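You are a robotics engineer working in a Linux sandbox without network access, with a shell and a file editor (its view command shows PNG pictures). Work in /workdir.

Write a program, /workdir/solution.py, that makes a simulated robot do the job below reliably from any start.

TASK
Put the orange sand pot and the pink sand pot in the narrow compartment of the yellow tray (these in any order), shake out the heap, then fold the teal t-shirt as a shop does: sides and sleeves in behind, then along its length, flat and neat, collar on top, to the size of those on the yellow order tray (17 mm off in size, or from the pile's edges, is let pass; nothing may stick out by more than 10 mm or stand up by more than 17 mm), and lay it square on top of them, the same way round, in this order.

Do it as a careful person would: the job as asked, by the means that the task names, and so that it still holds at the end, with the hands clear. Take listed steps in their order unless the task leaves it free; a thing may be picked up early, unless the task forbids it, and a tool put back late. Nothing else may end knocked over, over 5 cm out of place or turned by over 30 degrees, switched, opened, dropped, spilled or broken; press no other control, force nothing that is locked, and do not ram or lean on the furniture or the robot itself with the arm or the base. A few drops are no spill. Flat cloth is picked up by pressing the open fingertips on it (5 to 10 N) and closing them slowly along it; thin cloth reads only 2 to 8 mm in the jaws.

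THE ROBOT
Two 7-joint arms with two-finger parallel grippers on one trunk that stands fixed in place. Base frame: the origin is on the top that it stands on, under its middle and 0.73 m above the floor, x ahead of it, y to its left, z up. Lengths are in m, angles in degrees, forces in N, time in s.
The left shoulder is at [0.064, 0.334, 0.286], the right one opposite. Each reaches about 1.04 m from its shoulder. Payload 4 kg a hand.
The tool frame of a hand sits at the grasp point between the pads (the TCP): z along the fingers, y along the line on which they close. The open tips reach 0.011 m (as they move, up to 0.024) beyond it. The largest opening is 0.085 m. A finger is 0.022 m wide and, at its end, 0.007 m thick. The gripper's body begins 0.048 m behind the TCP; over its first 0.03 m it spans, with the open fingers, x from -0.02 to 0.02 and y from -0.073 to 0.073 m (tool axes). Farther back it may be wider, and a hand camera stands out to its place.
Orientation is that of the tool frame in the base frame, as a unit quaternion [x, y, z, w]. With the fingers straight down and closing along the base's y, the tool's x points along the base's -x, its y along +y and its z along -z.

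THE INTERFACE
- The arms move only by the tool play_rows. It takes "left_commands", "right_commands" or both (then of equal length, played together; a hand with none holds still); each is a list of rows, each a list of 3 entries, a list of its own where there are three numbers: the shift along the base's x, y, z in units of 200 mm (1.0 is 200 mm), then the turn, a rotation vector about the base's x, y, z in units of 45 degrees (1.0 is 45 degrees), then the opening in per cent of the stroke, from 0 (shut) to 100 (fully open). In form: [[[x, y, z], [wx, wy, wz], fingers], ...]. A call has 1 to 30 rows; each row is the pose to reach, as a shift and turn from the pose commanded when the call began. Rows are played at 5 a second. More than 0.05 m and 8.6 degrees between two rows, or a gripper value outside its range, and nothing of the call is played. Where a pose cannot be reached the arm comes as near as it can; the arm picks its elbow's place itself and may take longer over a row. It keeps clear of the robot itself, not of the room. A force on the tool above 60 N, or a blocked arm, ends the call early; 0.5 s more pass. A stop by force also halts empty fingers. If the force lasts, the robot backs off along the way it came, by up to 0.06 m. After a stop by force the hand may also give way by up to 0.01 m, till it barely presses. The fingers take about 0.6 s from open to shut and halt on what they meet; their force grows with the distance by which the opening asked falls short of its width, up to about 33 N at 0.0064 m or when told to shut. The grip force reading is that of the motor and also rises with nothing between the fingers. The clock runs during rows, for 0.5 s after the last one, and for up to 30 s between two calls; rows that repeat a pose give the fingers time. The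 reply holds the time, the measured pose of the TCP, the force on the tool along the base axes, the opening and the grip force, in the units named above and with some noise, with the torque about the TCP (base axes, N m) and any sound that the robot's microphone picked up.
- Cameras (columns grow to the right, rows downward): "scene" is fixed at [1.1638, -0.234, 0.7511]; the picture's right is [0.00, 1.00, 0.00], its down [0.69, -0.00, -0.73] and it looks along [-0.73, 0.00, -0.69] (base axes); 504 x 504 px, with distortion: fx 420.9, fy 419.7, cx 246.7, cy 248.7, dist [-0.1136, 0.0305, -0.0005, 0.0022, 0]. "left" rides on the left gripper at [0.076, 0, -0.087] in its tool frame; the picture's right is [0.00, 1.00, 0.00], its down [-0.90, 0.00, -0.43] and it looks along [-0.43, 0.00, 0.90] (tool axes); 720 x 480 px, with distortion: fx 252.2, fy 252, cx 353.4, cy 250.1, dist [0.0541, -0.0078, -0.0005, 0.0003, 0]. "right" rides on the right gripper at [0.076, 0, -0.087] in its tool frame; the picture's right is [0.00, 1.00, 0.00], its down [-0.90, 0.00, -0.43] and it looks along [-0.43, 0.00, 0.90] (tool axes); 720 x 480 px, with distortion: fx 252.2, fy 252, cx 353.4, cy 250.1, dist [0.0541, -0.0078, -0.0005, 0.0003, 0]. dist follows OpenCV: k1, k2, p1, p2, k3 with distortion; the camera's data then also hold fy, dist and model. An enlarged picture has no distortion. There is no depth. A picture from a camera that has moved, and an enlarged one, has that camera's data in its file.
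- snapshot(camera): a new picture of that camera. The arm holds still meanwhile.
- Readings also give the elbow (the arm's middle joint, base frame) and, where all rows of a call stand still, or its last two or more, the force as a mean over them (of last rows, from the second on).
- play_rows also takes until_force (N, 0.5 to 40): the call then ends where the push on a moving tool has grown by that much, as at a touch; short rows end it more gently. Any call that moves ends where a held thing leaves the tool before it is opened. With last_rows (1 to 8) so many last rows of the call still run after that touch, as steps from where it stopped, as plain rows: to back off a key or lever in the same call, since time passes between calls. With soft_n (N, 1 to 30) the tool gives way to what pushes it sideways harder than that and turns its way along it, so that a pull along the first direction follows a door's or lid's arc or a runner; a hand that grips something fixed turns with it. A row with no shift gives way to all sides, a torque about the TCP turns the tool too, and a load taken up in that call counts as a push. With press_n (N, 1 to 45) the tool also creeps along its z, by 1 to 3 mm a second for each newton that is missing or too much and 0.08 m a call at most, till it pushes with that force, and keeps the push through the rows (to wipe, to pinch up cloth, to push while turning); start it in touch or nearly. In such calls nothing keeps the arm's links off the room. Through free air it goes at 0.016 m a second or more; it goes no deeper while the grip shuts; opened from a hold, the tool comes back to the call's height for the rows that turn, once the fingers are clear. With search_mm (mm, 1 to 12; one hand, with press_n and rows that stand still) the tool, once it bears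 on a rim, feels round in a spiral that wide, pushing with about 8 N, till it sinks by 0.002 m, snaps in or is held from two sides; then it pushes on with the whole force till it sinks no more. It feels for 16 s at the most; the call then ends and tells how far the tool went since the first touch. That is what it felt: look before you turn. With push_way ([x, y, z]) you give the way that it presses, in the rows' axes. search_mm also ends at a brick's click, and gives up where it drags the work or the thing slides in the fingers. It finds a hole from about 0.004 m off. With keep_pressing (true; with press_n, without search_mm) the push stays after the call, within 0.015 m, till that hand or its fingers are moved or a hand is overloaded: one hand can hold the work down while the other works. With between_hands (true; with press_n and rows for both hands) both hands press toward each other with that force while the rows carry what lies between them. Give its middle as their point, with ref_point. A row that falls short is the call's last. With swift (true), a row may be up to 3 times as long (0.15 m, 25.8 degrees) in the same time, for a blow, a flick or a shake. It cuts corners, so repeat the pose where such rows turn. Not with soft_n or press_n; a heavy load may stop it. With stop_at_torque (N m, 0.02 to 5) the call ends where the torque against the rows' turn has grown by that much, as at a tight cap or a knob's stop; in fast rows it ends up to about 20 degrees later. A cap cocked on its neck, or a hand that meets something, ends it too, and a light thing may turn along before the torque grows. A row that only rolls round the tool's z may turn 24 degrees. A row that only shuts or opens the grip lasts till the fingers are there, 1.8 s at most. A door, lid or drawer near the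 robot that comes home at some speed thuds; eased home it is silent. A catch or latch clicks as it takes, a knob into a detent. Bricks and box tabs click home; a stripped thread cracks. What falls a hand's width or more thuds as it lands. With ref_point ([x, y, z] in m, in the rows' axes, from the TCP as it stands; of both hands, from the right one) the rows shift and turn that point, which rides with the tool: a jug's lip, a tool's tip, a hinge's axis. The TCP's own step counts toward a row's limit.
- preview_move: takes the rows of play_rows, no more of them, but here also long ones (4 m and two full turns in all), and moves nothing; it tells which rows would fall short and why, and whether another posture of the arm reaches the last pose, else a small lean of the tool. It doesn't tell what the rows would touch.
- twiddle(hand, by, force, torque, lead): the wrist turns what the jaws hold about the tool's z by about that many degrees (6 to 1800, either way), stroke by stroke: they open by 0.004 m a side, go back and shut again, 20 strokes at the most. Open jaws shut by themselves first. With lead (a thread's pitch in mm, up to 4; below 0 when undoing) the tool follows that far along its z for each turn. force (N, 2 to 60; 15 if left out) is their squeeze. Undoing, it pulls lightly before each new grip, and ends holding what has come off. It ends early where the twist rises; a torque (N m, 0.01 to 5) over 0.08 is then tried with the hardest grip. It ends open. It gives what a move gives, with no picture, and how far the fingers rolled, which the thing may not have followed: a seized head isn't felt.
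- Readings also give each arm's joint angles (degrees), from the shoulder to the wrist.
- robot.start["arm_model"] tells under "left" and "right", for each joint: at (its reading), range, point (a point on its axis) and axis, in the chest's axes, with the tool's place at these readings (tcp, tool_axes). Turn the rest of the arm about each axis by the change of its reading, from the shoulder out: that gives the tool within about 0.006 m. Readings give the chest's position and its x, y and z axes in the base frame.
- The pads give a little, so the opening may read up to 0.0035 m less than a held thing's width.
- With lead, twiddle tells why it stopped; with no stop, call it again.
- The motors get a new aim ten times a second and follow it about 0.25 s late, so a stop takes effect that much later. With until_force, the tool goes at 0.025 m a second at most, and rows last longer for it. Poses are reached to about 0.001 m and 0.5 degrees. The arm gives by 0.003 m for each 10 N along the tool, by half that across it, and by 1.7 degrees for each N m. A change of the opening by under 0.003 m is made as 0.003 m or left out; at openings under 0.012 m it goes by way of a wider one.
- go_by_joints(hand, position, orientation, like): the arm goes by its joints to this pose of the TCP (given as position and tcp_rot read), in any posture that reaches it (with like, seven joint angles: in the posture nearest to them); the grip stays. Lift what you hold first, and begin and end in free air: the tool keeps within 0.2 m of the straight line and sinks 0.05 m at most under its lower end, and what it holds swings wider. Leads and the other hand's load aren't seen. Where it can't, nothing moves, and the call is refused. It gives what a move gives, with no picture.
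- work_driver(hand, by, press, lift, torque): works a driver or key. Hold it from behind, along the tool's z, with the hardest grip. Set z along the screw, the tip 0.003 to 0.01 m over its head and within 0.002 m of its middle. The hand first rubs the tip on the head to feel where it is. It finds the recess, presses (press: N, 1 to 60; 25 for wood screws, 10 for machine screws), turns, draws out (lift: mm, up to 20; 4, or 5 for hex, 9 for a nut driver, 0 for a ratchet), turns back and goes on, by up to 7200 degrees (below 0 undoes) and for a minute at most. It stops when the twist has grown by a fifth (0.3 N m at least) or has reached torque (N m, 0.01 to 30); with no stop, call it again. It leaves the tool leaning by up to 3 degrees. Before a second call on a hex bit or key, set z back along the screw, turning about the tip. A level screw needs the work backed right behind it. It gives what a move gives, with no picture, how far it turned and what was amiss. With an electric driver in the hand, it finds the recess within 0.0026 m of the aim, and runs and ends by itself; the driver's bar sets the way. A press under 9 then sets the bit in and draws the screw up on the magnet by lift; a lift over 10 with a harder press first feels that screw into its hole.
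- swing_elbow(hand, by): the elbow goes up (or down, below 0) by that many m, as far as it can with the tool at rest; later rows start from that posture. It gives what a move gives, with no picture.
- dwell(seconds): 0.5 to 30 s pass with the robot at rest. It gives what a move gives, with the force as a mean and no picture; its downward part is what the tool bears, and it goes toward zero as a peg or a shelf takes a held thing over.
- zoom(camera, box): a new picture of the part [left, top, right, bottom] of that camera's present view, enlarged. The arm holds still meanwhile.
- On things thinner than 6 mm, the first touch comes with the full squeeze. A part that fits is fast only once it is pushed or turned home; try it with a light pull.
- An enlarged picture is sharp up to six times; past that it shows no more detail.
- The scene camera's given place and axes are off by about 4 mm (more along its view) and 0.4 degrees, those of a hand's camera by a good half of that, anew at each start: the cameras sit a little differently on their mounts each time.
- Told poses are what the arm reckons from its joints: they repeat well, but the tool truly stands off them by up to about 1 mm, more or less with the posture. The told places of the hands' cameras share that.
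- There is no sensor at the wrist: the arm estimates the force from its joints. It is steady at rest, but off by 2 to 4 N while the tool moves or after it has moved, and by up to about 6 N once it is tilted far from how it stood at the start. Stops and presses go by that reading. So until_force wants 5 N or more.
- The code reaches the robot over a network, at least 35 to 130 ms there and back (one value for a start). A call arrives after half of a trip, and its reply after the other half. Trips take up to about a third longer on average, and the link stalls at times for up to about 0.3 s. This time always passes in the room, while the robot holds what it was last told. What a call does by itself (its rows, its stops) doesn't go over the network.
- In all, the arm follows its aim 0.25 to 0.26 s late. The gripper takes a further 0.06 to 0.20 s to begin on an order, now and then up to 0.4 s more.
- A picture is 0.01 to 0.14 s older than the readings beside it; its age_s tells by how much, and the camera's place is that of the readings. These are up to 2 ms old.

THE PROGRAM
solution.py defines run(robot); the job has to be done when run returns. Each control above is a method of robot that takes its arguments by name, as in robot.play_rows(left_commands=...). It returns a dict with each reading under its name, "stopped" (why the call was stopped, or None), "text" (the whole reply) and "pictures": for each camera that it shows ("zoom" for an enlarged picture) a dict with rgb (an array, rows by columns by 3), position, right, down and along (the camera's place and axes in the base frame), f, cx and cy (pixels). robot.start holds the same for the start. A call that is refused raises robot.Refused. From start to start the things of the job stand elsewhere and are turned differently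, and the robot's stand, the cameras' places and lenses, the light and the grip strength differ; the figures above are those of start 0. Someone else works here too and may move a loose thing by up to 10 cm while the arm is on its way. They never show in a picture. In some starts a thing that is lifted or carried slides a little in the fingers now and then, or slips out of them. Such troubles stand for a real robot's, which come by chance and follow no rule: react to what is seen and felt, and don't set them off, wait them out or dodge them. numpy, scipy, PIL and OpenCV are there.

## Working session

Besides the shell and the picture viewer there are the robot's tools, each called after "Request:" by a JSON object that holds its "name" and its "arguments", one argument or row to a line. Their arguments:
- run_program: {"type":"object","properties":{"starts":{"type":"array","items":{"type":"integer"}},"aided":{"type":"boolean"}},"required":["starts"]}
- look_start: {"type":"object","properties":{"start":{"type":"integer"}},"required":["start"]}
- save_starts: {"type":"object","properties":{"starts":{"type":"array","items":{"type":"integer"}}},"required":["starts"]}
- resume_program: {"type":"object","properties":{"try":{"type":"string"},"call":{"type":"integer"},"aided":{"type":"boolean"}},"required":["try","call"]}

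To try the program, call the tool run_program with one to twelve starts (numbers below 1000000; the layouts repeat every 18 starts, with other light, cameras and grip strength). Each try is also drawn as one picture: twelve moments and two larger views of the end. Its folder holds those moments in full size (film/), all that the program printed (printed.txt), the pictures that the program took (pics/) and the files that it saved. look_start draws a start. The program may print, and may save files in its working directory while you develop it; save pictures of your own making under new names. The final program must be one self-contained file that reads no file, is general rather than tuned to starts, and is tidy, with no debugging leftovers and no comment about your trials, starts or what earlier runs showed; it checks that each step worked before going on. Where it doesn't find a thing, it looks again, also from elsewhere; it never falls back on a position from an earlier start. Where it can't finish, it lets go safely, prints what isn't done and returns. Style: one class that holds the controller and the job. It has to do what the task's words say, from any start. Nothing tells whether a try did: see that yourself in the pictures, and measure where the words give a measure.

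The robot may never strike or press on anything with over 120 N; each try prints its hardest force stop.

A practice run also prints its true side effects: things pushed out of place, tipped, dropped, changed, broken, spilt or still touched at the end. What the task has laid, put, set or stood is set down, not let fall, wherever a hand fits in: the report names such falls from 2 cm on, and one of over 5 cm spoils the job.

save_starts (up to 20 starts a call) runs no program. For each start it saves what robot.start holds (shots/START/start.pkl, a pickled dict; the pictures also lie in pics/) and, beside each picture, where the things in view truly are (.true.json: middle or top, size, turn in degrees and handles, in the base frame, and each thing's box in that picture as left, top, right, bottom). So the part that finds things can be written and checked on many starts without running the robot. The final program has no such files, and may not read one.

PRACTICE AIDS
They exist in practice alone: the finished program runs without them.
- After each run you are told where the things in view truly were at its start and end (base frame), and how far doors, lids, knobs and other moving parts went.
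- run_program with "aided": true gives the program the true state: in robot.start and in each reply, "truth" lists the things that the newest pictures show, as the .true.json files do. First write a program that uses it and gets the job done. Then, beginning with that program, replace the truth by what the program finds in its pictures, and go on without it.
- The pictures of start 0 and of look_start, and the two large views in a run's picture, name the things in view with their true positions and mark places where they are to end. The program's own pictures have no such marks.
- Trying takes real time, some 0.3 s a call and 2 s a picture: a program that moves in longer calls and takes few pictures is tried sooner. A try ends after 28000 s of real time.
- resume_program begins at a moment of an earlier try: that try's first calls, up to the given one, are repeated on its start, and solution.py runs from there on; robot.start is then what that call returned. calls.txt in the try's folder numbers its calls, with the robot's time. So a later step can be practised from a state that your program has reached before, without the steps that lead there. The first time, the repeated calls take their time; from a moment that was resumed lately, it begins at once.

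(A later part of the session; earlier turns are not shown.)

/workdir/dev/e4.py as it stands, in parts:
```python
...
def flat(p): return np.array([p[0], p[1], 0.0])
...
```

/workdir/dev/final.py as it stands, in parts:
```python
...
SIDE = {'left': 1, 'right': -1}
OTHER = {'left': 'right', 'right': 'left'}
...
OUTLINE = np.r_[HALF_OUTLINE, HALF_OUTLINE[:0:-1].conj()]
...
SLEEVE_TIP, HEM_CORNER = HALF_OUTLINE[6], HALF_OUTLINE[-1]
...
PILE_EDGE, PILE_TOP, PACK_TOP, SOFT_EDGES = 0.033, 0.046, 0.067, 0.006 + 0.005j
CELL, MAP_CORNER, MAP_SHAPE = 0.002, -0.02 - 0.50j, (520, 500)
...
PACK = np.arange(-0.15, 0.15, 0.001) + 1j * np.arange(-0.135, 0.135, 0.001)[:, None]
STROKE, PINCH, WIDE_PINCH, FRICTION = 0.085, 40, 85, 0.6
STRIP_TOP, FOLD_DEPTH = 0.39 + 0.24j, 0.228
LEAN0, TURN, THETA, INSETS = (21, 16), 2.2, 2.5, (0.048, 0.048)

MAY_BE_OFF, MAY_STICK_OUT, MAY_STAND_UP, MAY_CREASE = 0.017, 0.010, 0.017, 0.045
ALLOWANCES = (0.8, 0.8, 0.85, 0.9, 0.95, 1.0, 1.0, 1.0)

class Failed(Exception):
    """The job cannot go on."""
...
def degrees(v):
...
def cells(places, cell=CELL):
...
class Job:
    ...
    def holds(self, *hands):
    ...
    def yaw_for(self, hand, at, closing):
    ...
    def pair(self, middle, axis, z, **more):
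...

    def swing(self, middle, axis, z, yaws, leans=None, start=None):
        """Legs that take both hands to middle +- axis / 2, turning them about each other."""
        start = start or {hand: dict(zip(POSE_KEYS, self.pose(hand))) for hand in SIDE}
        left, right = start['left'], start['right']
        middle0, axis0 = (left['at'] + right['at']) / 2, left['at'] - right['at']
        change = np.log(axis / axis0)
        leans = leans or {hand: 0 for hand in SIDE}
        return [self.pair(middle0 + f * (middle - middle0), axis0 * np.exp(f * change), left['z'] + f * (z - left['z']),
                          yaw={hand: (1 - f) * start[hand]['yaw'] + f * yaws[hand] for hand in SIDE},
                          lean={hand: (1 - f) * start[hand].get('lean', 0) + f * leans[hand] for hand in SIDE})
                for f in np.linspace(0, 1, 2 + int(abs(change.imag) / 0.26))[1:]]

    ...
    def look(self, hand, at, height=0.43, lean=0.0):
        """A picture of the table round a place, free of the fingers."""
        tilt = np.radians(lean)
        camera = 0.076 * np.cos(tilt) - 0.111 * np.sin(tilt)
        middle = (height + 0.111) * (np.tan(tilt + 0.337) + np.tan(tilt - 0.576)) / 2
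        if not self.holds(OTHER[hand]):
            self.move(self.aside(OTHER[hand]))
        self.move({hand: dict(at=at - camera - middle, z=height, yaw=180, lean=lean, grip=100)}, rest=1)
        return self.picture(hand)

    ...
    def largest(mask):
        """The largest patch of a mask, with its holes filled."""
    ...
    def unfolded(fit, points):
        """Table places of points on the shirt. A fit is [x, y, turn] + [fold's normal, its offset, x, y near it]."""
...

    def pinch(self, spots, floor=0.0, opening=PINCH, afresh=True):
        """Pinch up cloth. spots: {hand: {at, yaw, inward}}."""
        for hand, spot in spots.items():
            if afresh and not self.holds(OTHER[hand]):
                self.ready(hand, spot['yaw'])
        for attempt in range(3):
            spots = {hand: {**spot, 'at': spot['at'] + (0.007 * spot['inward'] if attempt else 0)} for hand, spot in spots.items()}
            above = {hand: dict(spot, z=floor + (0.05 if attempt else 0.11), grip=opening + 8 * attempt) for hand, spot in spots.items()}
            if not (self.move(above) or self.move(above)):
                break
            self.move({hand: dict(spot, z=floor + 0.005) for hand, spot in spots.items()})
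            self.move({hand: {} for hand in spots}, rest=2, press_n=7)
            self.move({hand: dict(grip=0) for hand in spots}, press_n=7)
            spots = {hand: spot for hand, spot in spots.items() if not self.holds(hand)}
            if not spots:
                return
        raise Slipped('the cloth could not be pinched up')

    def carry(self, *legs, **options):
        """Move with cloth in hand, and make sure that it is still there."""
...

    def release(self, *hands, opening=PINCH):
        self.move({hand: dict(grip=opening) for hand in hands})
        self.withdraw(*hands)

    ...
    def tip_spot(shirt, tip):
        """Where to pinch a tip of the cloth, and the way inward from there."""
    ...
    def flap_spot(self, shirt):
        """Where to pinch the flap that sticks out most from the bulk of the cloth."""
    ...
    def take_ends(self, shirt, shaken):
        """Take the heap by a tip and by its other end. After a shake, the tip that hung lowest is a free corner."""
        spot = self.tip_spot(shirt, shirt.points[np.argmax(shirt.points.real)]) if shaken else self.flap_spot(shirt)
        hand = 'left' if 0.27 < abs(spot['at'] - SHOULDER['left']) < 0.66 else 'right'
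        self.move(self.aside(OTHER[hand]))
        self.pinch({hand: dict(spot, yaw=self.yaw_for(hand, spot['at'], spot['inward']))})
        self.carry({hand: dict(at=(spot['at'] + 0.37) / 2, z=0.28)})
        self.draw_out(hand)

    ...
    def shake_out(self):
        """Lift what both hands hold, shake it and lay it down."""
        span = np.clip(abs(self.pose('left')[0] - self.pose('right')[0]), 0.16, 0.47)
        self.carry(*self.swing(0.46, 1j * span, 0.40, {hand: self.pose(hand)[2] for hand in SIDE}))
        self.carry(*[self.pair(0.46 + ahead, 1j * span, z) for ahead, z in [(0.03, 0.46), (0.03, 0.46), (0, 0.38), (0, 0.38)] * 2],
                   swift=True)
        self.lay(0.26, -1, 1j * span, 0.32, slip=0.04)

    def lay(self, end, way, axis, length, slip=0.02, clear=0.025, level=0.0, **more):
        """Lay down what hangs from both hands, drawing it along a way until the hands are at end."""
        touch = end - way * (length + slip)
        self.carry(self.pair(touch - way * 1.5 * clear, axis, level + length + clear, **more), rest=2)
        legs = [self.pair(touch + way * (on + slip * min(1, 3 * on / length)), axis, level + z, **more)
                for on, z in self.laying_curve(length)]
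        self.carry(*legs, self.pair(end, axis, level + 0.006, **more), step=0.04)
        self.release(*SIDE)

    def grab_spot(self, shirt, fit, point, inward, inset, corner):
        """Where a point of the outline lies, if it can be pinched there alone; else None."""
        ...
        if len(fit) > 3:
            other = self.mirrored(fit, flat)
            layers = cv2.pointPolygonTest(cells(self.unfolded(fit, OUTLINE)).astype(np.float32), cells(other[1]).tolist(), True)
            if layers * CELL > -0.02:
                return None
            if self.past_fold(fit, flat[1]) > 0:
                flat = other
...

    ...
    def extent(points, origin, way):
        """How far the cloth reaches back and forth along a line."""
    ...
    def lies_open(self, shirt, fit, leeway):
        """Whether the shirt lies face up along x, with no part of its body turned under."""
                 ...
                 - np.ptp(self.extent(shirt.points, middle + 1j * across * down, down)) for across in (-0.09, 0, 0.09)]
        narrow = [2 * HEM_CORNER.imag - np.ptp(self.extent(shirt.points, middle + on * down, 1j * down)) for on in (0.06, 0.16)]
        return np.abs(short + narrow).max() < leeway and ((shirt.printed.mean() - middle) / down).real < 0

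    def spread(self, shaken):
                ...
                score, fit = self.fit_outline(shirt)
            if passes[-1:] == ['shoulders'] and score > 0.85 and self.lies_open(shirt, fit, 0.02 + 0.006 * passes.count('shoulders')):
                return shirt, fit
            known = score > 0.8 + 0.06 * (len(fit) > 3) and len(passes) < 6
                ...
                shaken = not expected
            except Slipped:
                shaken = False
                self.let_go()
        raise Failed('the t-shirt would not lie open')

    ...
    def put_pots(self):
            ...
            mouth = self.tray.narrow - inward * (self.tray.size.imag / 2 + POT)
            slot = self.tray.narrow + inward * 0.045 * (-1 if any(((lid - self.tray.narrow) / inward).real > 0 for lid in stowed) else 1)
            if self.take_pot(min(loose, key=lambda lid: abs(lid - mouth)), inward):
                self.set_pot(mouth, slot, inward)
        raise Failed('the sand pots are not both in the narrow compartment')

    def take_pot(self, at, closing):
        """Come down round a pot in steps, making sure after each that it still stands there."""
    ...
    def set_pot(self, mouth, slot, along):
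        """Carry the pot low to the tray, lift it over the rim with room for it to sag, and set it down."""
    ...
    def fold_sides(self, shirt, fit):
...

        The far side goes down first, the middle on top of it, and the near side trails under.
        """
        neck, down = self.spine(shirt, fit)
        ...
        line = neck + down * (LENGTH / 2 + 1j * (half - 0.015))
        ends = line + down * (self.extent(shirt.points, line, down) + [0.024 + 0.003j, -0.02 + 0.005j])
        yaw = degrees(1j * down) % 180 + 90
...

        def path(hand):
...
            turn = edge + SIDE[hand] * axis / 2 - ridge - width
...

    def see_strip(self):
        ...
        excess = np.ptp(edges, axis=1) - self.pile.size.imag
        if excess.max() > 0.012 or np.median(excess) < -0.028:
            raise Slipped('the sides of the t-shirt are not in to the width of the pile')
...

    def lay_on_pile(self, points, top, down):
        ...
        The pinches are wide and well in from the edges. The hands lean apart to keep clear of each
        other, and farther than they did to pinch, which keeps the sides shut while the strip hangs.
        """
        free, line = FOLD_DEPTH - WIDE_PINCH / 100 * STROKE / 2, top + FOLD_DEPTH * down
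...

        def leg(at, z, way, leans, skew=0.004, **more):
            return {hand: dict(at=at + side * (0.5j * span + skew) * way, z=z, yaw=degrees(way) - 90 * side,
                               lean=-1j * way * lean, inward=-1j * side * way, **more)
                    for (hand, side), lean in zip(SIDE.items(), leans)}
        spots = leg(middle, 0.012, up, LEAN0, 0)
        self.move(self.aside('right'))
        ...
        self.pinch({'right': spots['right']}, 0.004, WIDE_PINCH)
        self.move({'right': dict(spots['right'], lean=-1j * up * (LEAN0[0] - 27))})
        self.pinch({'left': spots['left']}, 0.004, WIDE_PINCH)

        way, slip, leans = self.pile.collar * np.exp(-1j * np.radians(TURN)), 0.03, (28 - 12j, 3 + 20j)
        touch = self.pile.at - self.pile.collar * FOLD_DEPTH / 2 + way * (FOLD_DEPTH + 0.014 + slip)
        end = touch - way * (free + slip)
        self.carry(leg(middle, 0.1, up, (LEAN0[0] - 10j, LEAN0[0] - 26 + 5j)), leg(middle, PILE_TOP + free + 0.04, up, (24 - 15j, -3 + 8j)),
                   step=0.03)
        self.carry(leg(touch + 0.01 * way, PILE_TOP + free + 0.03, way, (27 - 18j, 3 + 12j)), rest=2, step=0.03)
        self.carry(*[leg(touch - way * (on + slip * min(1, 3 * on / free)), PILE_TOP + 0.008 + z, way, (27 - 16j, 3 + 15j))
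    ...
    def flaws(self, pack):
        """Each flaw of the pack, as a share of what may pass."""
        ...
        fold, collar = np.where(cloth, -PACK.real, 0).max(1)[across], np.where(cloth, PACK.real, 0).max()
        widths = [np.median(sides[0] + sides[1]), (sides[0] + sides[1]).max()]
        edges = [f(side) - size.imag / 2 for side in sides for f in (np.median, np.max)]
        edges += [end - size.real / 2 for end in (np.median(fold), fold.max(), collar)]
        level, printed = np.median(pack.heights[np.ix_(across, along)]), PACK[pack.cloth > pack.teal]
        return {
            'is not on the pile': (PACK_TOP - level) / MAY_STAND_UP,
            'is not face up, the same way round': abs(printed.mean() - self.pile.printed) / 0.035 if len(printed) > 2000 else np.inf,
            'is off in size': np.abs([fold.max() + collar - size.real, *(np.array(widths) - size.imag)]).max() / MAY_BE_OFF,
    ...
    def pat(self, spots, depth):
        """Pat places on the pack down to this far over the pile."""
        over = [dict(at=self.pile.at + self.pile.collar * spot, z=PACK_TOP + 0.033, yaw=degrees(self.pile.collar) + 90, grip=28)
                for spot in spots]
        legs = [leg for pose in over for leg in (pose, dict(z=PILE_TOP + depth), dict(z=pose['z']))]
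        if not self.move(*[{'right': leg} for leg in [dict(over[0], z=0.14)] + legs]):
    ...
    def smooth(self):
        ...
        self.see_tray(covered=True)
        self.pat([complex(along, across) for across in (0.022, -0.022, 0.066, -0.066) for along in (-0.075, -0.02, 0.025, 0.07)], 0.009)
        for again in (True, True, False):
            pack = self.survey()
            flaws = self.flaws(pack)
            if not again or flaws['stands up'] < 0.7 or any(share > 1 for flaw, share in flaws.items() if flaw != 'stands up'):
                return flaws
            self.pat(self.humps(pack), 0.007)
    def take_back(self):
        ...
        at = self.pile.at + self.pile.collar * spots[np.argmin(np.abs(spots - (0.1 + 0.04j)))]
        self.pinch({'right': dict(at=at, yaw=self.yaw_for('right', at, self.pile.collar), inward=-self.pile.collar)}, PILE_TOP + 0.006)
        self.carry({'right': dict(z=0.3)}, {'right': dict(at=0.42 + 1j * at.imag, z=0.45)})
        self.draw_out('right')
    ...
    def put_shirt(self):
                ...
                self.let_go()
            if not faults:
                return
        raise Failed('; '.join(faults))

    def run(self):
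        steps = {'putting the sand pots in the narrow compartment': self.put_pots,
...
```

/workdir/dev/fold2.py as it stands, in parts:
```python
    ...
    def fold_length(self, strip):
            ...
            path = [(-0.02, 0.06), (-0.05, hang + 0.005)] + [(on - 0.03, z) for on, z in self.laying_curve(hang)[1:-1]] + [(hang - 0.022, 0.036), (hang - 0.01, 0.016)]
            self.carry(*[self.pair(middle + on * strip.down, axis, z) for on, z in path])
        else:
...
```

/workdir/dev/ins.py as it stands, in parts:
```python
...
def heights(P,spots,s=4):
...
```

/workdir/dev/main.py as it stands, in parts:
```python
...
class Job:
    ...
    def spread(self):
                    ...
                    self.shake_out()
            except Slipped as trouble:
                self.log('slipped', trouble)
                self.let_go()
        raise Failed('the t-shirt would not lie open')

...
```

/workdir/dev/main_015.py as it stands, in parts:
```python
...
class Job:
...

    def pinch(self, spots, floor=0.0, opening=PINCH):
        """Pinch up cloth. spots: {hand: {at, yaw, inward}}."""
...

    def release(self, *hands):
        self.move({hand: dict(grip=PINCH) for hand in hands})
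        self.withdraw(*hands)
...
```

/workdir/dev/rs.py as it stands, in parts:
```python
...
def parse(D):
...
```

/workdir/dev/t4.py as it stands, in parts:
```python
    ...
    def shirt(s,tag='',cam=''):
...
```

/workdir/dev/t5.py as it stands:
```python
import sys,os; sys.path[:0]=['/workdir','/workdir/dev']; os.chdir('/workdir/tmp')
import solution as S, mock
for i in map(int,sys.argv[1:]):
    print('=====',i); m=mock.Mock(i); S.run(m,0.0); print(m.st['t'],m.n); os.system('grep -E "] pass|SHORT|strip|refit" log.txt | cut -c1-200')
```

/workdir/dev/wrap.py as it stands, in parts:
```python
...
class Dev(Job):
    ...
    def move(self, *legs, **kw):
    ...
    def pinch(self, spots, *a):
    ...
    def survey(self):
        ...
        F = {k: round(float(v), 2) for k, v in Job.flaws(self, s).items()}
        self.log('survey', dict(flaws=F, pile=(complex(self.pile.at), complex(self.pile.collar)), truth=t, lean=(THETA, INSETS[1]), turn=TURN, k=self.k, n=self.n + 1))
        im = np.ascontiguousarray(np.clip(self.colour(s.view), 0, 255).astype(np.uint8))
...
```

View /tmp/m.png

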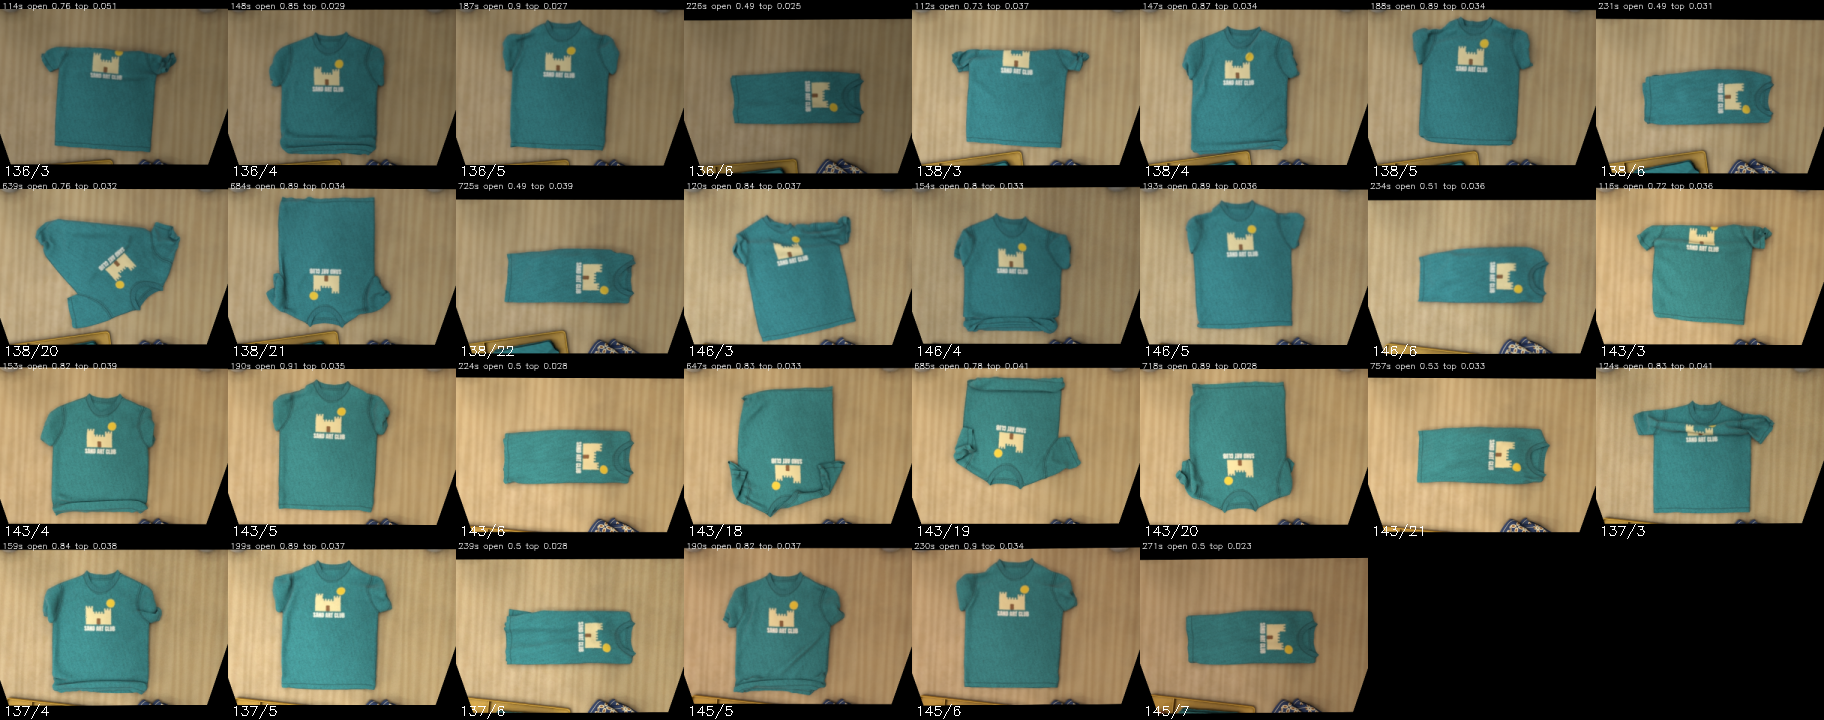

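```bash
cd /workdir/dev; cat > cmp.py <<'EOF'
import sys,glob,cv2,numpy as np,re
from rs import parse
from final import PACK,Job
rows=[]
for R in sys.argv[1:]:
  for D in sorted(glob.glob(f'/workdir/runs/{R}_start*'),key=lambda d:int(d.split('start')[1])):
    seq,out,end=parse(D); k=0
    for i,(kind,v) in enumerate(out):
        if kind=='strip': st=v
        if kind=='survey' and (i+1==len(out) or out[i+1][0]!='survey') and v['flaws']['is not on the pile']<1:
            im=cv2.imread(f"{D}/p{v['n']:02d}.png")[:,:300].astype('f'); im[:18]=im[19]
            b,g,r=cv2.split(im); teal=((g>1.15*r)&(b<1.7*g)).astype('B'); cloth=Job.largest(teal)>0
            pr=cloth&(teal==0); P=PACK[pr]
            T=v['truth']; at,c=v['pile']; q=np.array([((complex(*p[:2])-at)/c) for p in T['own_corners']+[T['neck']]])
            far=lambda a:-PACK.imag[:,0][cloth[:,int(150+a*1000)]].min()*1e3; near=lambda a:PACK.imag[:,0][cloth[:,int(150+a*1000)]].max()*1e3
            fold=np.median(np.where(cloth,-PACK.real,0).max(1)[70:200])*1e3; col=PACK.real[cloth].max()*1e3
            m=max(v['flaws'].values())
            rows.append([int(R),k,st['L']*1e3,P.real.mean()*1e3,P.imag.mean()*1e3,fold,col,q[4].real*1e3,q[4].imag*1e3,q[:2].real.mean()*1e3,far(-.085),far(0),far(.065),near(-.085),near(0),near(.065),m])
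            print(R,D[-3:],k,str(v['lean']).ljust(13),' '.join(f'{x:5.0f}' for x in rows[-1][2:-1]),f'{m:.2f}')
            k+=1
rows=np.array(rows); np.set_printoptions(linewidth=200,precision=1,suppress=True)
print('      R   k  L  prx pry fold collar neckx necky hemx far(-85,0,65) near(-85,0,65) m')
for R in sys.argv[1:]:
    for k in (0,1):
        s=rows[(rows[:,0]==int(R))&(rows[:,1]==k)]; print(s.mean(0)); print('   sd',s.std(0))
EOF
python3 cmp.py 028 029
```

```text
028 124 0 (17, 13)        435   -28    -7   113   113   108     7    69    92    93    93    87    93    93 1.64
028 125 0 (21, 18)        441   -41     7   113   113    94    14    77    93    93    93    86    90    91 0.90
028 125 1 (21, 13)        438   -33     4   110   113    97    30    97    83    83    82    83    93    93 0.72
028 126 0 (21, 13)        446   -32    13   111   113   109    14    73    93    93    93    83    87    91 1.45
028 126 1 (17, 18)        431   -34    -5   113   113    97   -10    78    88    93    93    83    85    86 1.80
028 127 0 (17, 18)        433   -21   -12   103   113   113     4   100    80    93    93    86    93    93 0.77
028 127 1 (17, 13)        432   -28   -10   113   113   104    -1    73    92    93    93    86    92    93 0.59
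028 128 0 (17, 13)        444   -45    10   113   109    88    12    78    86    91    93    93    93    93 1.00
028 129 0 (21, 18)        445   -30     2   113   113   107     2    88    93    93    93    89    86    88 0.81
028 129 1 (21, 13)        441   -40     2   113   113   108   -21    70    86    93    93    90    89    89 1.42
028 130 0 (21, 13)        434   -30    -7   113   113   101    -3    69    87    93    93    83    85    93 0.80
028 130 1 (17, 18)        430   -32     4   113   113   100    14    64    86    93    90    80    93    93 0.99
028 131 0 (17, 18)        444   -39    -0   113   113   102     4    79    93    93    93    90    93    93 1.81
028 131 1 (17, 13)        438   -26    -9   113   113   113    -0    79    93    93    93    89    92    93 1.69
028 132 0 (17, 13)        442   -48     4   113   108   101    -6    84    91    93    93    84    85    88 1.71
028 132 1 (21, 18)        440   -43    -2   113   108    94   -14    84    90    93    93    84    86    88 0.53
028 133 0 (21, 18)        438   -32    -9   113   113   108    -5    61    93    93    93    91    91    88 1.27
028 134 0 (21, 13)        438   -39     5   113   113    93    11    86    88    93    93    79    90    93 0.70
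028 134 1 (17, 18)        430   -39     1   113   113    96     3    64    84    93    93    85    93    93 1.13
028 135 0 (17, 18)        438   -44    -2   113   109    97    -2    66    86    93    93    86    93    93 1.24
028 135 1 (17, 13)        442   -37     7   113   113    98    17    83    90    93    93    86    90    87 0.73
029 136 0 (2.5, 0.048)    442   -48     0   113   104    86    12    87    83    93    93    83    93    93 1.35
029 136 1 (5, 0.04)       430   -25     1   113   113   107    15    75    80    85    85    91    93    93 0.71
029 137 0 (5, 0.04)       438   -23   -17   109   113   111   -36    84    86    93    93    90    90    89 1.13
029 137 1 (5, 0.048)      439   -24    -2   112   113   114    -4    87    88    93    93    84    88    87 0.60
029 138 0 (5, 0.048)      438   -27     4   113   113   103     6    54    82    83    86    93    93    93 0.88
029 138 1 (2.5, 0.04)     437   -41    -2   113   113   119    12    42    85    85    87    93    93    93 1.02
029 139 0 (2.5, 0.04)     440   -45     5   113   110   102    -2    83    79    93    93    83    93    93 1.80
029 139 1 (2.5, 0.048)    432   -36     2   113   113   105     8    77    82    88    93    87    93    93 0.83
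029 140 0 (2.5, 0.048)    443   -41    -3   113   111    91    -2    92    88    93    93    84    93    93 0.66
029 140 1 (5, 0.04)       440   -28    -5   105   113   109     5    97    83    93    93    86    93    93 0.97
029 141 0 (5, 0.04)       438   -40   -13   113   109    99   -17    74    89    93    93    82    93    93 1.54
029 141 1 (5, 0.048)      434   -30   -22   113   113   112   -39    61    93    93    93    86    85    87 0.97
029 142 0 (5, 0.048)      439   -34   -15   112   113   100   -24    83    91    93    93    81    85    92 1.03
029 142 1 (2.5, 0.04)     441   -33     4   113   113   104    -7    68    90    93    93    92    93    93 2.13
029 143 0 (2.5, 0.04)     436   -43    -9   113   108    94    -2    78    87    93    93    82    93    93 0.90
029 143 1 (2.5, 0.048)    442   -49   -14   113   113   109   -13    43    93    93    93    86    93    93 1.38
029 144 0 (2.5, 0.048)    442   -50    -5   113   104    91   -12    87    89    93    93    88    93    93 1.46
029 144 1 (5, 0.04)       438   -32    -1   113   113   105     0    77    81    93    93    90    93    93 0.70
029 145 0 (5, 0.04)       437   -33   -18   113   113   100   -25    80    88    93    93    80    93    93 2.38
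029 145 1 (5, 0.048)      435   -31    -9   113   113   104    -2    71    88    93    93    80    93    93 0.69
029 146 0 (5, 0.048)      435   -44   -26   113   113   121   -26    36    93    93    93    85    93    86 1.31
029 146 1 (2.5, 0.04)     430   -28     1   113   113   105    -6    70    79    87    93    93    93    93 0.70
029 147 0 (2.5, 0.04)     438   -31    -8   113   113    99   -17    73    80    93    93    93    93    93 1.04
029 147 1 (2.5, 0.048)    446   -34    11   113   113   101     7    79    89    93    93    84    93    89 0.65
      R   k  L  prx pry fold collar neckx necky hemx far(-85,0,65) near(-85,0,65) m
[ 28.    0.  439.8 -35.7   0.3 112.  111.9 101.6   4.3  77.4  89.6  92.8  93.   86.4  89.9  91.4   1.2]
   sd [ 0.   0.   4.3  7.8  7.6  2.8  1.9  7.1  6.9 10.4  4.   0.6  0.   3.8  3.2  2.1  0.4]
[ 28.    1.  435.8 -34.7  -1.1 112.7 112.4 100.7   1.9  76.8  88.   91.9  91.4  85.1  90.3  90.6   1.1]
   sd [ 0.   0.   4.7  5.3  5.7  0.9  1.6  5.9 15.2  9.8  3.3  3.1  3.5  2.9  2.9  2.8  0.4]
[ 29.    0.  438.8 -38.3  -8.7 112.6 110.3  99.7 -12.2  76.   86.2  92.2  92.4  85.3  92.1  92.    1.3]
   sd [ 0.   0.   2.4  8.2  9.2  1.1  3.3  9.  14.  15.3  4.2  2.8  1.9  4.4  2.3  2.1  0.4]
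[ 29.    1.  437.  -32.7  -3.  112.2 113.  107.8  -1.9  70.6  85.9  90.7  91.8  87.7  91.9  91.7   0.9]
   sd [ 0.   0.   4.8  6.7  8.3  2.2  0.   4.9 13.7 15.3  4.7  3.3  2.6  3.9  2.5  2.4  0.4]
```

```bash
cd /workdir/dev; sed -i "s/im\[:18\]=im\[19\]/im[:18]=im[19]; im[41]=im[40]; im[229]=im[228]; im[:,36]=im[:,35]; im[:,264]=im[:,263]/" cmp.py; python3 cmp.py 028 029
```

```text
028 124 0 (17, 13)        435   -28    -7   119   123   108     7    69    92    99    97    87    97   103 1.64
028 125 0 (21, 18)        441   -41     7   116   114    94    14    77    93    99   108    86    90    91 0.90
028 125 1 (21, 13)        438   -33     4   110   124    97    30    97    83    83    82    83    94   100 0.72
028 126 0 (21, 13)        446   -32    13   111   124   109    14    73    93   108   135    83    87    91 1.45
028 126 1 (17, 18)        431   -34    -5   115   115    97   -10    78    88   109   103    83    85    86 1.80
028 127 0 (17, 18)        433   -21   -12   103   127   113     4   100    80   101   101    86    94    99 0.77
028 127 1 (17, 13)        432   -28   -10   113   117   104    -1    73    92    99    98    86    92    95 0.59
028 128 0 (17, 13)        444   -45    10   119   109    88    12    78    86    91    98    94   100   102 1.00
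028 129 0 (21, 18)        445   -30     2   113   121   107     2    88    96   104   105    89    86    88 0.81
028 129 1 (21, 13)        441   -40     2   117   121   108   -21    70    86   111   114    90    89    89 1.42
028 130 0 (21, 13)        434   -30    -7   113   119   101    -3    69    87   100   104    83    85    94 0.80
028 130 1 (17, 18)        430   -32     4   115   121   100    14    64    86    95    90    80    95   104 0.99
028 131 0 (17, 18)        444   -39    -0   123   116   102     4    79    93   108   111    90   104   108 1.81
028 131 1 (17, 13)        438   -26    -9   116   121   113    -0    79    96   135   115    89    92    96 1.69
028 132 0 (17, 13)        442   -48     4   117   108   101    -6    84    91   111   112    84    85    88 1.71
028 132 1 (21, 18)        440   -43    -2   119   108    94   -14    84    90   100   101    84    86    88 0.53
028 133 0 (21, 18)        438   -32    -9   121   119   108    -5    61    96   109   114    91    91    88 1.27
028 134 0 (21, 13)        438   -39     5   115   114    93    11    86    88    95   103    79    90    94 0.70
028 134 1 (17, 18)        430   -39     1   113   114    96     3    64    84   102   104    85    94    99 1.13
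028 135 0 (17, 18)        438   -44    -2   123   109    97    -2    66    86   105   102    86    98   101 1.24
028 135 1 (17, 13)        442   -37     7   116   118    98    17    83    90   105   104    86    90    87 0.73
029 136 0 (2.5, 0.048)    442   -48     0   118   104    86    12    87    83    93   105    83   100   106 1.35
029 136 1 (5, 0.04)       430   -25     1   113   120   107    15    75    80    85    85    91   102   101 0.71
029 137 0 (5, 0.04)       438   -23   -17   109   123   111   -36    84    86   103   113    90    90    89 1.13
029 137 1 (5, 0.048)      439   -24    -2   112   124   114    -4    87    88    96    96    84    88    87 0.60
029 138 0 (5, 0.048)      438   -27     4   122   115   103     6    54    82    83    86    94    99   100 0.88
029 138 1 (2.5, 0.04)     437   -41    -2   120   120   119    12    42    85    85    87    99   112    99 1.02
029 139 0 (2.5, 0.04)     440   -45     5   113   110   102    -2    83    79    98   105    83    96   100 1.80
029 139 1 (2.5, 0.048)    432   -36     2   115   121   105     8    77    82    88    93    87   100   100 0.83
029 140 0 (2.5, 0.048)    443   -41    -3   113   111    91    -2    92    88    97    98    84    95   101 0.66
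029 140 1 (5, 0.04)       440   -28    -5   105   123   109     5    97    83    96   102    86    97   102 0.97
029 141 0 (5, 0.04)       438   -40   -13   118   109    99   -17    74    89   103   110    82    97   104 1.54
029 141 1 (5, 0.048)      434   -30   -22   119   124   112   -39    61    98   103   110    86    85    87 0.97
029 142 0 (5, 0.048)      439   -34   -15   112   114   100   -24    83    91   108   108    81    85    92 1.03
029 142 1 (2.5, 0.04)     441   -33     4   116   116   104    -7    68    90   105   111    92   103   101 2.13
029 143 0 (2.5, 0.04)     436   -43    -9   120   108    94    -2    78    87    99    99    82    94   100 0.90
029 143 1 (2.5, 0.048)    442   -49   -14   125   114   109   -13    43    93   105   104    86    96   101 1.38
029 144 0 (2.5, 0.048)    442   -50    -5   119   104    91   -12    87    89   104   112    88    95   100 1.46
029 144 1 (5, 0.04)       438   -32    -1   117   119   105     0    77    81    95   100    90   100   101 0.70
029 145 0 (5, 0.04)       437   -33   -18   117   114   100   -25    80    88   102   110    80    98    99 2.38
029 145 1 (5, 0.048)      435   -31    -9   115   121   104    -2    71    88    93    97    80    99   100 0.69
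029 146 0 (5, 0.048)      435   -44   -26   121   122   121   -26    36   100   103   104    85    96    86 1.31
029 146 1 (2.5, 0.04)     430   -28     1   117   119   105    -6    70    79    87    95    94    96   100 0.70
029 147 0 (2.5, 0.04)     438   -31    -8   116   115    99   -17    73    80    93   104    95    98   102 1.04
029 147 1 (2.5, 0.048)    446   -34    11   116   117   101     7    79    89   101   105    84    94    89 0.65
      R   k  L  prx pry fold collar neckx necky hemx far(-85,0,65) near(-85,0,65) m
[ 28.    0.  439.8 -35.7   0.3 116.1 116.9 101.6   4.3  77.4  90.1 102.5 107.5  86.5  92.3  95.6   1.2]
   sd [ 0.   0.   4.3  7.8  7.6  5.4  6.   7.1  6.9 10.4  4.6  5.8  9.8  3.9  6.1  6.5  0.4]
[ 28.    1.  435.8 -34.7  -1.1 114.9 117.7 100.7   1.9  76.8  88.3 104.3 101.2  85.1  90.8  93.8   1.1]
   sd [ 0.   0.   4.7  5.3  5.7  2.5  4.6  5.9 15.2  9.8  3.9 13.3  9.9  2.9  3.4  6.1  0.4]
[ 29.    0.  438.8 -38.3  -8.7 116.5 112.4  99.7 -12.2  76.   86.8  98.8 104.5  85.6  95.3  98.3   1.3]
   sd [ 0.   0.   2.4  8.2  9.2  3.8  5.8  9.  14.  15.3  5.4  6.4  7.2  4.8  4.   5.8  0.4]
[ 29.    1.  437.  -32.7  -3.  115.8 119.8 107.8  -1.9  70.6  86.3  94.9  98.7  88.3  97.7  97.3   0.9]
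   sd [ 0.   0.   4.8  6.7  8.3  4.6  3.   4.9 13.7 15.3  5.5  7.2  7.9  5.   6.7  5.6  0.4]
```

```bash
cd /workdir/dev; cp final.py final_029.py; python3 - <<'EOF'
s=open('final.py').read()
def rep(a,b):
    global s
    assert s.count(a)==1,(s.count(a),a); s=s.replace(a,b)
rep("LEAN0, TURN, THETA, INSETS = (21, 16), 2.2, 2.5, (0.048, 0.048)\n","")
rep("STRIP_TOP, FOLD_DEPTH = 0.39 + 0.24j, 0.228\n","STRIP_TOP, FOLD_DEPTH, FOLD_SPAN, SLEW = 0.39 + 0.24j, 0.228, 0.078, np.exp(1j * np.radians(2.2))\nSPREADING = {'left': 0.016, 'right': 0.022}\n")
rep('''        spot = self.tip_spot(shirt, shirt.points[np.argmax(shirt.points.real)]) if shaken else self.flap_spot(shirt)
''','''        lowest = shirt.points[np.argmax(shirt.points.real)]
        spot = self.tip_spot(shirt, lowest) if shaken and lowest.real < self.tray.near - 0.02 else self.flap_spot(shirt)
''')
rep("[0.024 + 0.003j, -0.02 + 0.005j]","[0.024 + 0.003j, -0.02 + 0.007j]")
rep("width = 2 * half - (0.061 if hand == 'left' else 0.068)","width = 2 * half - 3 * ridge - SPREADING[hand]")
rep('''        The far side goes down first, the middle on top of it, and the near side trails under.
''','''        The free side goes down first, the middle on top of it, and the held side trails under.
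        The strip is made narrower than the pile, since its ends spread when it is doubled and patted.
''')
rep("np.median(excess) < -0.028","np.median(excess) < -0.033")
rep('''which keeps the sides shut while the strip hangs.
''','''which keeps the sides shut while the strip hangs.
        The lean slews the layers a little; the fold line and the way of laying are set against that.
''')
rep('''        ends = self.extent(points, line, 1j * down) + [INSETS[0], -INSETS[1]]
        middle, span, up = line + 1j * down * ends.mean(), np.ptp(ends), -down * np.exp(1j * np.radians(THETA))
''','''        middle, up = line + 1j * down * self.extent(points, line, 1j * down).mean(), -down * SLEW
''')
rep("(0.5j * span + skew) * way, z=z, yaw=degrees(way) - 90 * side","(0.5j * FOLD_SPAN + skew) * way, z=z, yaw=degrees(way) - 90 * side")
rep("leg(middle, 0.012, up, LEAN0, 0)","leg(middle, 0.012, up, (21, 16), skew=0)")
rep("lean=-1j * up * (LEAN0[0] - 27))","lean=6j * up)")
rep("self.pile.collar * np.exp(-1j * np.radians(TURN)), 0.03","self.pile.collar / SLEW, 0.03")
rep('''        self.carry(leg(middle, 0.1, up, (LEAN0[0] - 10j, LEAN0[0] - 26 + 5j)), leg(middle, PILE_TOP + free + 0.04, up, (24 - 15j, -3 + 8j)),
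                   step=0.03)
''','''        self.carry(leg(middle, 0.1, up, (21 - 10j, -5 + 5j)),
                   leg(middle, PILE_TOP + free + 0.04, up, (24 - 15j, -3 + 8j)), step=0.03)
''')
rep("ALLOWANCES = (0.8, 0.8, 0.85, 0.9, 0.95, 1.0, 1.0, 1.0)","ALLOWANCES = (0.8, 0.8, 0.8, 0.85, 0.9, 0.95, 1.0, 1.0)")
open('final.py','w').write(s)
EOF
awk 'length>125{print FILENAME": "FNR": "length}' final.py; cat > bb.py <<'EOF'
import sys,glob,cv2,numpy as np,re
from rs import parse
from final import PACK,Job
for R in sys.argv[1:]:
  for D in sorted(glob.glob(f'/workdir/runs/{R}_start*'),key=lambda d:int(d.split('start')[1])):
    seq,out,end=parse(D)
    for i,(kind,v) in enumerate(out):
        if kind=='survey' and (i+1==len(out) or out[i+1][0]!='survey') and max(v['flaws'].values())<=1:
            im=cv2.imread(f"{D}/p{v['n']:02d}.png")[:,:300].astype('f'); im[:18]=im[19]; im[41]=im[40]; im[229]=im[228]; im[:,36]=im[:,35]; im[:,264]=im[:,263]
            b,g,r=cv2.split(im); cloth=Job.largest(((g>1.15*r)&(b<1.7*g)).astype('B'))>0
            along=np.abs(PACK.real[0] + 0.0125) < 0.0825
            s=[np.where(cloth, sign * PACK.imag, 0).max(0)[along] for sign in (1, -1)]
            rect=cv2.minAreaRect(cv2.findNonZero(cloth.astype('B')))
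            print(R,D[-3:],f"{max(v['flaws'].values()):.2f} med {np.median(s[0]+s[1]):.3f} max {(s[0]+s[1]).max():.3f} box {np.ptp(PACK.imag[cloth]):.3f} x {np.ptp(PACK.real[cloth]):.3f} minrect",np.round(rect[1]),round((rect[2]+45)%90-45,1),v['truth'].get('size'),v['truth'].get('top_z'))
EOF
python3 bb.py 028 029; grep -m1 "survey" /workdir/runs/029_start137/log.txt | cut -c1-1200
```

```text
final.py: 387: 131
final.py: 388: 137
final.py: 472: 131
final.py: 490: 128
final.py: 549: 128
final.py: 560: 134
final.py: 687: 137
final.py: 852: 133
final.py: 861: 128
final.py: 880: 136
final.py: 884: 127
final.py: 896: 135
028 125 0.90 med 0.186 max 0.199 box 0.199 x 0.231 minrect [231. 199.] 0.0 None 0.079
028 125 0.72 med 0.175 max 0.184 box 0.185 x 0.237 minrect [231. 187.] 7.8 None 0.08
028 127 0.77 med 0.192 max 0.201 box 0.201 x 0.237 minrect [228. 204.] 5.2 None 0.078
028 127 0.59 med 0.188 max 0.194 box 0.194 x 0.232 minrect [230. 195.] 1.7 None 0.079
028 128 1.00 med 0.188 max 0.201 box 0.203 x 0.233 minrect [230. 204.] 3.1 None 0.08
028 129 0.81 med 0.188 max 0.199 box 0.200 x 0.237 minrect [200. 237.] 0.0 None 0.074
028 130 0.80 med 0.180 max 0.198 box 0.198 x 0.234 minrect [231. 198.] 3.0 None 0.078
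028 130 0.99 med 0.185 max 0.202 box 0.204 x 0.243 minrect [236. 202.] 8.7 None 0.076
028 132 0.53 med 0.183 max 0.190 box 0.190 x 0.230 minrect [190. 230.] 0.0 None 0.077
028 134 0.70 med 0.181 max 0.197 box 0.197 x 0.230 minrect [230. 197.] 0.0 None 0.078
028 135 0.73 med 0.191 max 0.198 box 0.199 x 0.235 minrect [199. 235.] 0.0 None 0.077
029 136 0.71 med 0.182 max 0.192 box 0.192 x 0.236 minrect [192. 236.] -0.6 None 0.079
029 137 0.60 med 0.179 max 0.186 box 0.186 x 0.239 minrect [186. 239.] 0.0 None 0.077
029 138 0.88 med 0.179 max 0.186 box 0.191 x 0.238 minrect [191. 238.] 0.0 None 0.081
029 139 0.83 med 0.184 max 0.195 box 0.202 x 0.241 minrect [229. 212.] 7.6 None 0.081
029 140 0.66 med 0.186 max 0.200 box 0.204 x 0.227 minrect [223. 206.] 3.4 None 0.078
029 140 0.97 med 0.188 max 0.205 box 0.205 x 0.231 minrect [225. 206.] 4.6 None 0.077
029 141 0.97 med 0.188 max 0.198 box 0.202 x 0.245 minrect [201. 246.] -1.8 None 0.078
029 143 0.90 med 0.190 max 0.204 box 0.205 x 0.231 minrect [229. 205.] 1.7 None 0.076
029 144 0.70 med 0.189 max 0.201 box 0.203 x 0.237 minrect [203. 237.] 0.0 None 0.076
029 145 0.69 med 0.189 max 0.200 box 0.200 x 0.239 minrect [234. 203.] 3.9 None 0.076
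029 146 0.70 med 0.179 max 0.195 box 0.196 x 0.237 minrect [196. 237.] 0.0 None 0.077
029 147 0.65 med 0.191 max 0.196 box 0.199 x 0.235 minrect [199. 235.] 0.0 None 0.077
[315.0 1227s] survey {'flaws': {'is not on the pile': -0.29, 'is not face up, the same way round': 0.65, 'is off in size': 0.73, 'is off the edges of the pile': 1.07, 'sticks out': 1.1, 'is creased': 1.11, 'stands up': 0.82}, 'pile': ((0.7308113180829952-0.12928527152535912j), (0.11043153535005278+0.9938837336402541j)), 'truth': {'name': 'teal t-shirt', 'centre': [0.736, -0.132, 0.058], 'corners': [[0.854, -0.045, 0.045], [0.672, -0.015, 0.048], [0.634, -0.213, 0.057], [0.79, -0.246, 0.056]], 'top_z': 0.079, 'own_corners': [[0.651, -0.033, 0.057], [0.777, -0.052, 0.055], [0.741, -0.07, 0.058], [0.733, -0.092, 0.052]], 'lies_open': 0.29, 'neck': [0.779, -0.023, 0.047]}, 'lean': (5, 0.04), 'turn': 2.2, 'k': 1, 'n': 7}
```

```bash
cd /workdir/dev; python3 - <<'EOF'
s=open('final.py').read()
def rep(a,b):
    global s
    assert s.count(a)==1,(s.count(a),a); s=s.replace(a,b)
rep("SPREADING = {'left': 0.016, 'right': 0.022}\n","FOLDS_ADD = {'left': 0.067, 'right': 0.073}\n")
rep("2 * half - 3 * ridge - SPREADING[hand]","2 * half - FOLDS_ADD[hand]")
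rep("        The strip is made narrower than the pile, since its ends spread when it is doubled and patted.\n",
    "        The middle is laid narrower than the pile: the folds add to it, the more so once they are patted flat.\n")
rep("(sides[0] + sides[1]).max()]","sides[0].max() + sides[1].max()]")
rep('''            except Slipped:
                shaken = False
''','''            except Slipped as trouble:
                print(f'Trying again: {trouble}.')
                shaken = False
''')
rep('''            if not faults:
                return
        raise Failed('; '.join(faults))
''','''            if not faults:
                return
            print(f'Not good enough: {"; ".join(faults)}.')
        raise Failed('; '.join(faults))
''')
rep('''                self.set_pot(mouth, slot, inward)
''','''                self.set_pot(mouth, slot, inward)
            else:
                print('Trying again: the sand pot was not where it had been seen.')
''')
# long lines
rep('''            spots = {hand: {**spot, 'at': spot['at'] + (0.007 * spot['inward'] if attempt else 0)} for hand, spot in spots.items()}
            above = {hand: dict(spot, z=floor + (0.05 if attempt else 0.11), grip=opening + 8 * attempt) for hand, spot in spots.items()}
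''','''            deeper, height = (0.007, 0.05) if attempt else (0, 0.11)
            spots = {hand: dict(spot, at=spot['at'] + deeper * spot['inward']) for hand, spot in spots.items()}
            above = {hand: dict(spot, z=floor + height, grip=opening + 8 * attempt) for hand, spot in spots.items()}
''')
rep('''        self.carry(*[self.pair(0.46 + ahead, 1j * span, z) for ahead, z in [(0.03, 0.46), (0.03, 0.46), (0, 0.38), (0, 0.38)] * 2],
                   swift=True)
''','''        up, down = self.pair(0.49, 1j * span, 0.46), self.pair(0.46, 1j * span, 0.38)
        self.carry(*[up, up, down, down] * 2, swift=True)
''')
rep('''            layers = cv2.pointPolygonTest(cells(self.unfolded(fit, OUTLINE)).astype(np.float32), cells(other[1]).tolist(), True)
            if layers * CELL > -0.02:
''','''            outline = cells(self.unfolded(fit, OUTLINE)).astype(np.float32)
            if cv2.pointPolygonTest(outline, cells(other[1]).tolist(), True) * CELL > -0.02:
''')
rep('''        narrow = [2 * HEM_CORNER.imag - np.ptp(self.extent(shirt.points, middle + on * down, 1j * down)) for on in (0.06, 0.16)]
''','''        narrow = [2 * HEM_CORNER.imag - np.ptp(self.extent(shirt.points, middle + on * down, 1j * down))
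                  for on in (0.06, 0.16)]
''')
rep('''            if passes[-1:] == ['shoulders'] and score > 0.85 and self.lies_open(shirt, fit, 0.02 + 0.006 * passes.count('shoulders')):
''','''            leeway = 0.02 + 0.006 * passes.count('shoulders')
            if passes[-1:] == ['shoulders'] and score > 0.85 and self.lies_open(shirt, fit, leeway):
''')
rep('''            slot = self.tray.narrow + inward * 0.045 * (-1 if any(((lid - self.tray.narrow) / inward).real > 0 for lid in stowed) else 1)
''','''            back_is_taken = any(((lid - self.tray.narrow) / inward).real > 0 for lid in stowed)
            slot = self.tray.narrow + inward * (-0.045 if back_is_taken else 0.045)
''')
rep('''        level, printed = np.median(pack.heights[np.ix_(across, along)]), PACK[pack.cloth > pack.teal]
''','''        level, printed = np.median(pack.heights[np.ix_(across, along)]), PACK[pack.cloth > pack.teal]
        print_off = abs(printed.mean() - self.pile.printed) if len(printed) > 2000 else np.inf
''')
rep("abs(printed.mean() - self.pile.printed) / 0.035 if len(printed) > 2000 else np.inf,","print_off / 0.035,")
rep('''        over = [dict(at=self.pile.at + self.pile.collar * spot, z=PACK_TOP + 0.033, yaw=degrees(self.pile.collar) + 90, grip=28)
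                for spot in spots]
''','''        yaw = degrees(self.pile.collar) + 90
        over = [dict(at=self.pile.at + self.pile.collar * spot, z=PACK_TOP + 0.033, yaw=yaw, grip=28) for spot in spots]
''')
rep('''        self.pat([complex(along, across) for across in (0.022, -0.022, 0.066, -0.066) for along in (-0.075, -0.02, 0.025, 0.07)], 0.009)
''','''        self.pat([complex(along, across) for across in (0.022, -0.022, 0.066, -0.066)
                  for along in (-0.075, -0.02, 0.025, 0.07)], 0.009)
''')
rep('''            if not again or flaws['stands up'] < 0.7 or any(share > 1 for flaw, share in flaws.items() if flaw != 'stands up'):
''','''            past_help = any(share > 1 for flaw, share in flaws.items() if flaw != 'stands up')
            if not again or past_help or flaws['stands up'] < 0.7:
''')
rep('''        self.pinch({'right': dict(at=at, yaw=self.yaw_for('right', at, self.pile.collar), inward=-self.pile.collar)}, PILE_TOP + 0.006)
''','''        spot = dict(at=at, yaw=self.yaw_for('right', at, self.pile.collar), inward=-self.pile.collar)
        self.pinch({'right': spot}, PILE_TOP + 0.006)
''')
rep("def pinch(self, spots, floor=0.0, opening=PINCH, afresh=True):","def pinch(self, spots, floor=0.0, opening=PINCH):")
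rep("if afresh and not self.holds(OTHER[hand]):","if not self.holds(OTHER[hand]):")
rep('''    def release(self, *hands, opening=PINCH):
        self.move({hand: dict(grip=opening) for hand in hands})''','''    def release(self, *hands):
        self.move({hand: dict(grip=PINCH) for hand in hands})''')
rep('''    def lay(self, end, way, axis, length, slip=0.02, clear=0.025, level=0.0, **more):''','''    def lay(self, end, way, axis, length, slip=0.02, clear=0.025):''')
rep("axis, level + length + clear, **more), rest=2)","axis, length + clear), rest=2)")
rep("axis, level + z, **more)","axis, z)")
rep("self.pair(end, axis, level + 0.006, **more)","self.pair(end, axis, 0.006)")
rep('''    def swing(self, middle, axis, z, yaws, leans=None, start=None):''','''    def swing(self, middle, axis, z, yaws):''')
rep("start = start or {hand: dict(zip","start = {hand: dict(zip")
rep("        leans = leans or {hand: 0 for hand in SIDE}\n","")
rep("lean={hand: (1 - f) * start[hand].get('lean', 0) + f * leans[hand] for hand in SIDE})","lean={hand: (1 - f) * start[hand]['lean'] for hand in SIDE})")
open('final.py','w').write(s)
EOF
grep -n "afresh\|opening=\|level=\|self.swing(\|self.lay(" final.py; awk 'length>125{print FILENAME": "FNR": "length}' final.py; python3 -m pyflakes final.py 2>&1 | head
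sed -i 's/lean=(THETA, INSETS\[1\]), turn=TURN/lean=0/' wrap.py
cat final.py wrap.py dry2.py > ../solution.py; python3 t5.py 0 1 4 7 12 | grep -v "'wall'\|] strip\|] pass\|q7left\|q7right" | cut -c1-250
```

```text
380:    def pinch(self, spots, floor=0.0, opening=PINCH):
471:        self.carry(*self.swing(0.46, 1j * span, 0.40, {hand: self.pose(hand)[2] for hand in SIDE}))
474:        self.lay(0.26, -1, 1j * span, 0.32, slip=0.04)
527:        self.carry(*self.swing(0.40, axis, length + 0.04, yaws), rest=1)
532:        self.lay(middle + way * (length - LENGTH / 2), way, axis, length, **(dict(slip=0.0, clear=0.015) if way > 0 else {}))
757:        self.carry(*self.swing(edge, axis, 0.36, {hand: yaw + degrees(-1j / down) for hand in SIDE}), rest=1)
python3.13: No module named pyflakes
===== 0
  !! 87 ['lay_on_pile', 'carry'] {'arms': (0.017, (25, 16), array([0.71, 0.1 , 0.37]), array([ 0.77, -0.01,  0.36]))}
  !! 88 ['lay_on_pile', 'carry'] {'arms': (0.021, (25, 16), array([0.74, 0.09, 0.34]), array([ 0.8 , -0.02,  0.34]))}
Not good enough: the folded t-shirt is not face up, the same way round; the folded t-shirt is off in size; the folded t-shirt is off the edges of the pile; the folded t-shirt stands up.
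  !! 219 ['lay_on_pile', 'carry'] {'arms': (0.017, (25, 16), array([0.71, 0.1 , 0.37]), array([ 0.77, -0.01,  0.36]))}
  !! 220 ['lay_on_pile', 'carry'] {'arms': (0.021, (25, 16), array([0.74, 0.09, 0.34]), array([ 0.8 , -0.02,  0.34]))}
Not good enough: the folded t-shirt stands up.
Not done: folding the t-shirt onto the pile (the folded t-shirt stands up).
426.9999999999999 263
===== 1
Not good enough: the folded t-shirt is not face up, the same way round; the folded t-shirt is off in size; the folded t-shirt is off the edges of the pile; the folded t-shirt stands up.
Not good enough: the folded t-shirt stands up.
Not done: folding the t-shirt onto the pile (the folded t-shirt stands up).
423.0 263
===== 4
  !! 87 ['lay_on_pile', 'carry'] {'arms': (0.024, (25, 16), array([0.64, 0.1 , 0.36]), array([0.73, 0.01, 0.37]))}
Not good enough: the folded t-shirt is not face up, the same way round; the folded t-shirt is off in size; the folded t-shirt is off the edges of the pile; the folded t-shirt stands up.
  !! 219 ['lay_on_pile', 'carry'] {'arms': (0.024, (25, 16), array([0.64, 0.1 , 0.36]), array([0.73, 0.01, 0.37]))}

Not good enough: the folded t-shirt stands up.
Not done: folding the t-shirt onto the pile (the folded t-shirt stands up).
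421.99999999999994 263
===== 7
Not good enough: the folded t-shirt is not face up, the same way round; the folded t-shirt is off in size; the folded t-shirt is off the edges of the pile; the folded t-shirt stands up.
Not good enough: the folded t-shirt stands up.
Not done: folding the t-shirt onto the pile (the folded t-shirt stands up).
421.59999999999997 263
===== 12
Not good enough: the folded t-shirt is not face up, the same way round; the folded t-shirt is off in size; the folded t-shirt is off the edges of the pile; the folded t-shirt stands up.
Not good enough: the folded t-shirt stands up.
Not done: folding the t-shirt onto the pile (the folded t-shirt stands up).
420.99999999999994 263
```

```bash
cd /workdir/dev; cp final.py ../solution.py; cp final.py final_030.py; grep -c "truth\|open(" ../solution.py; grep -n "open(" ../solution.py; md5sum ../solution.py
```

```text
2
542:    def lies_open(self, shirt, fit, leeway):
562:            if passes[-1:] == ['shoulders'] and score > 0.85 and self.lies_open(shirt, fit, leeway):
74dec76b4d59ecc4080cccb6b5ea424e  ../solution.py
```

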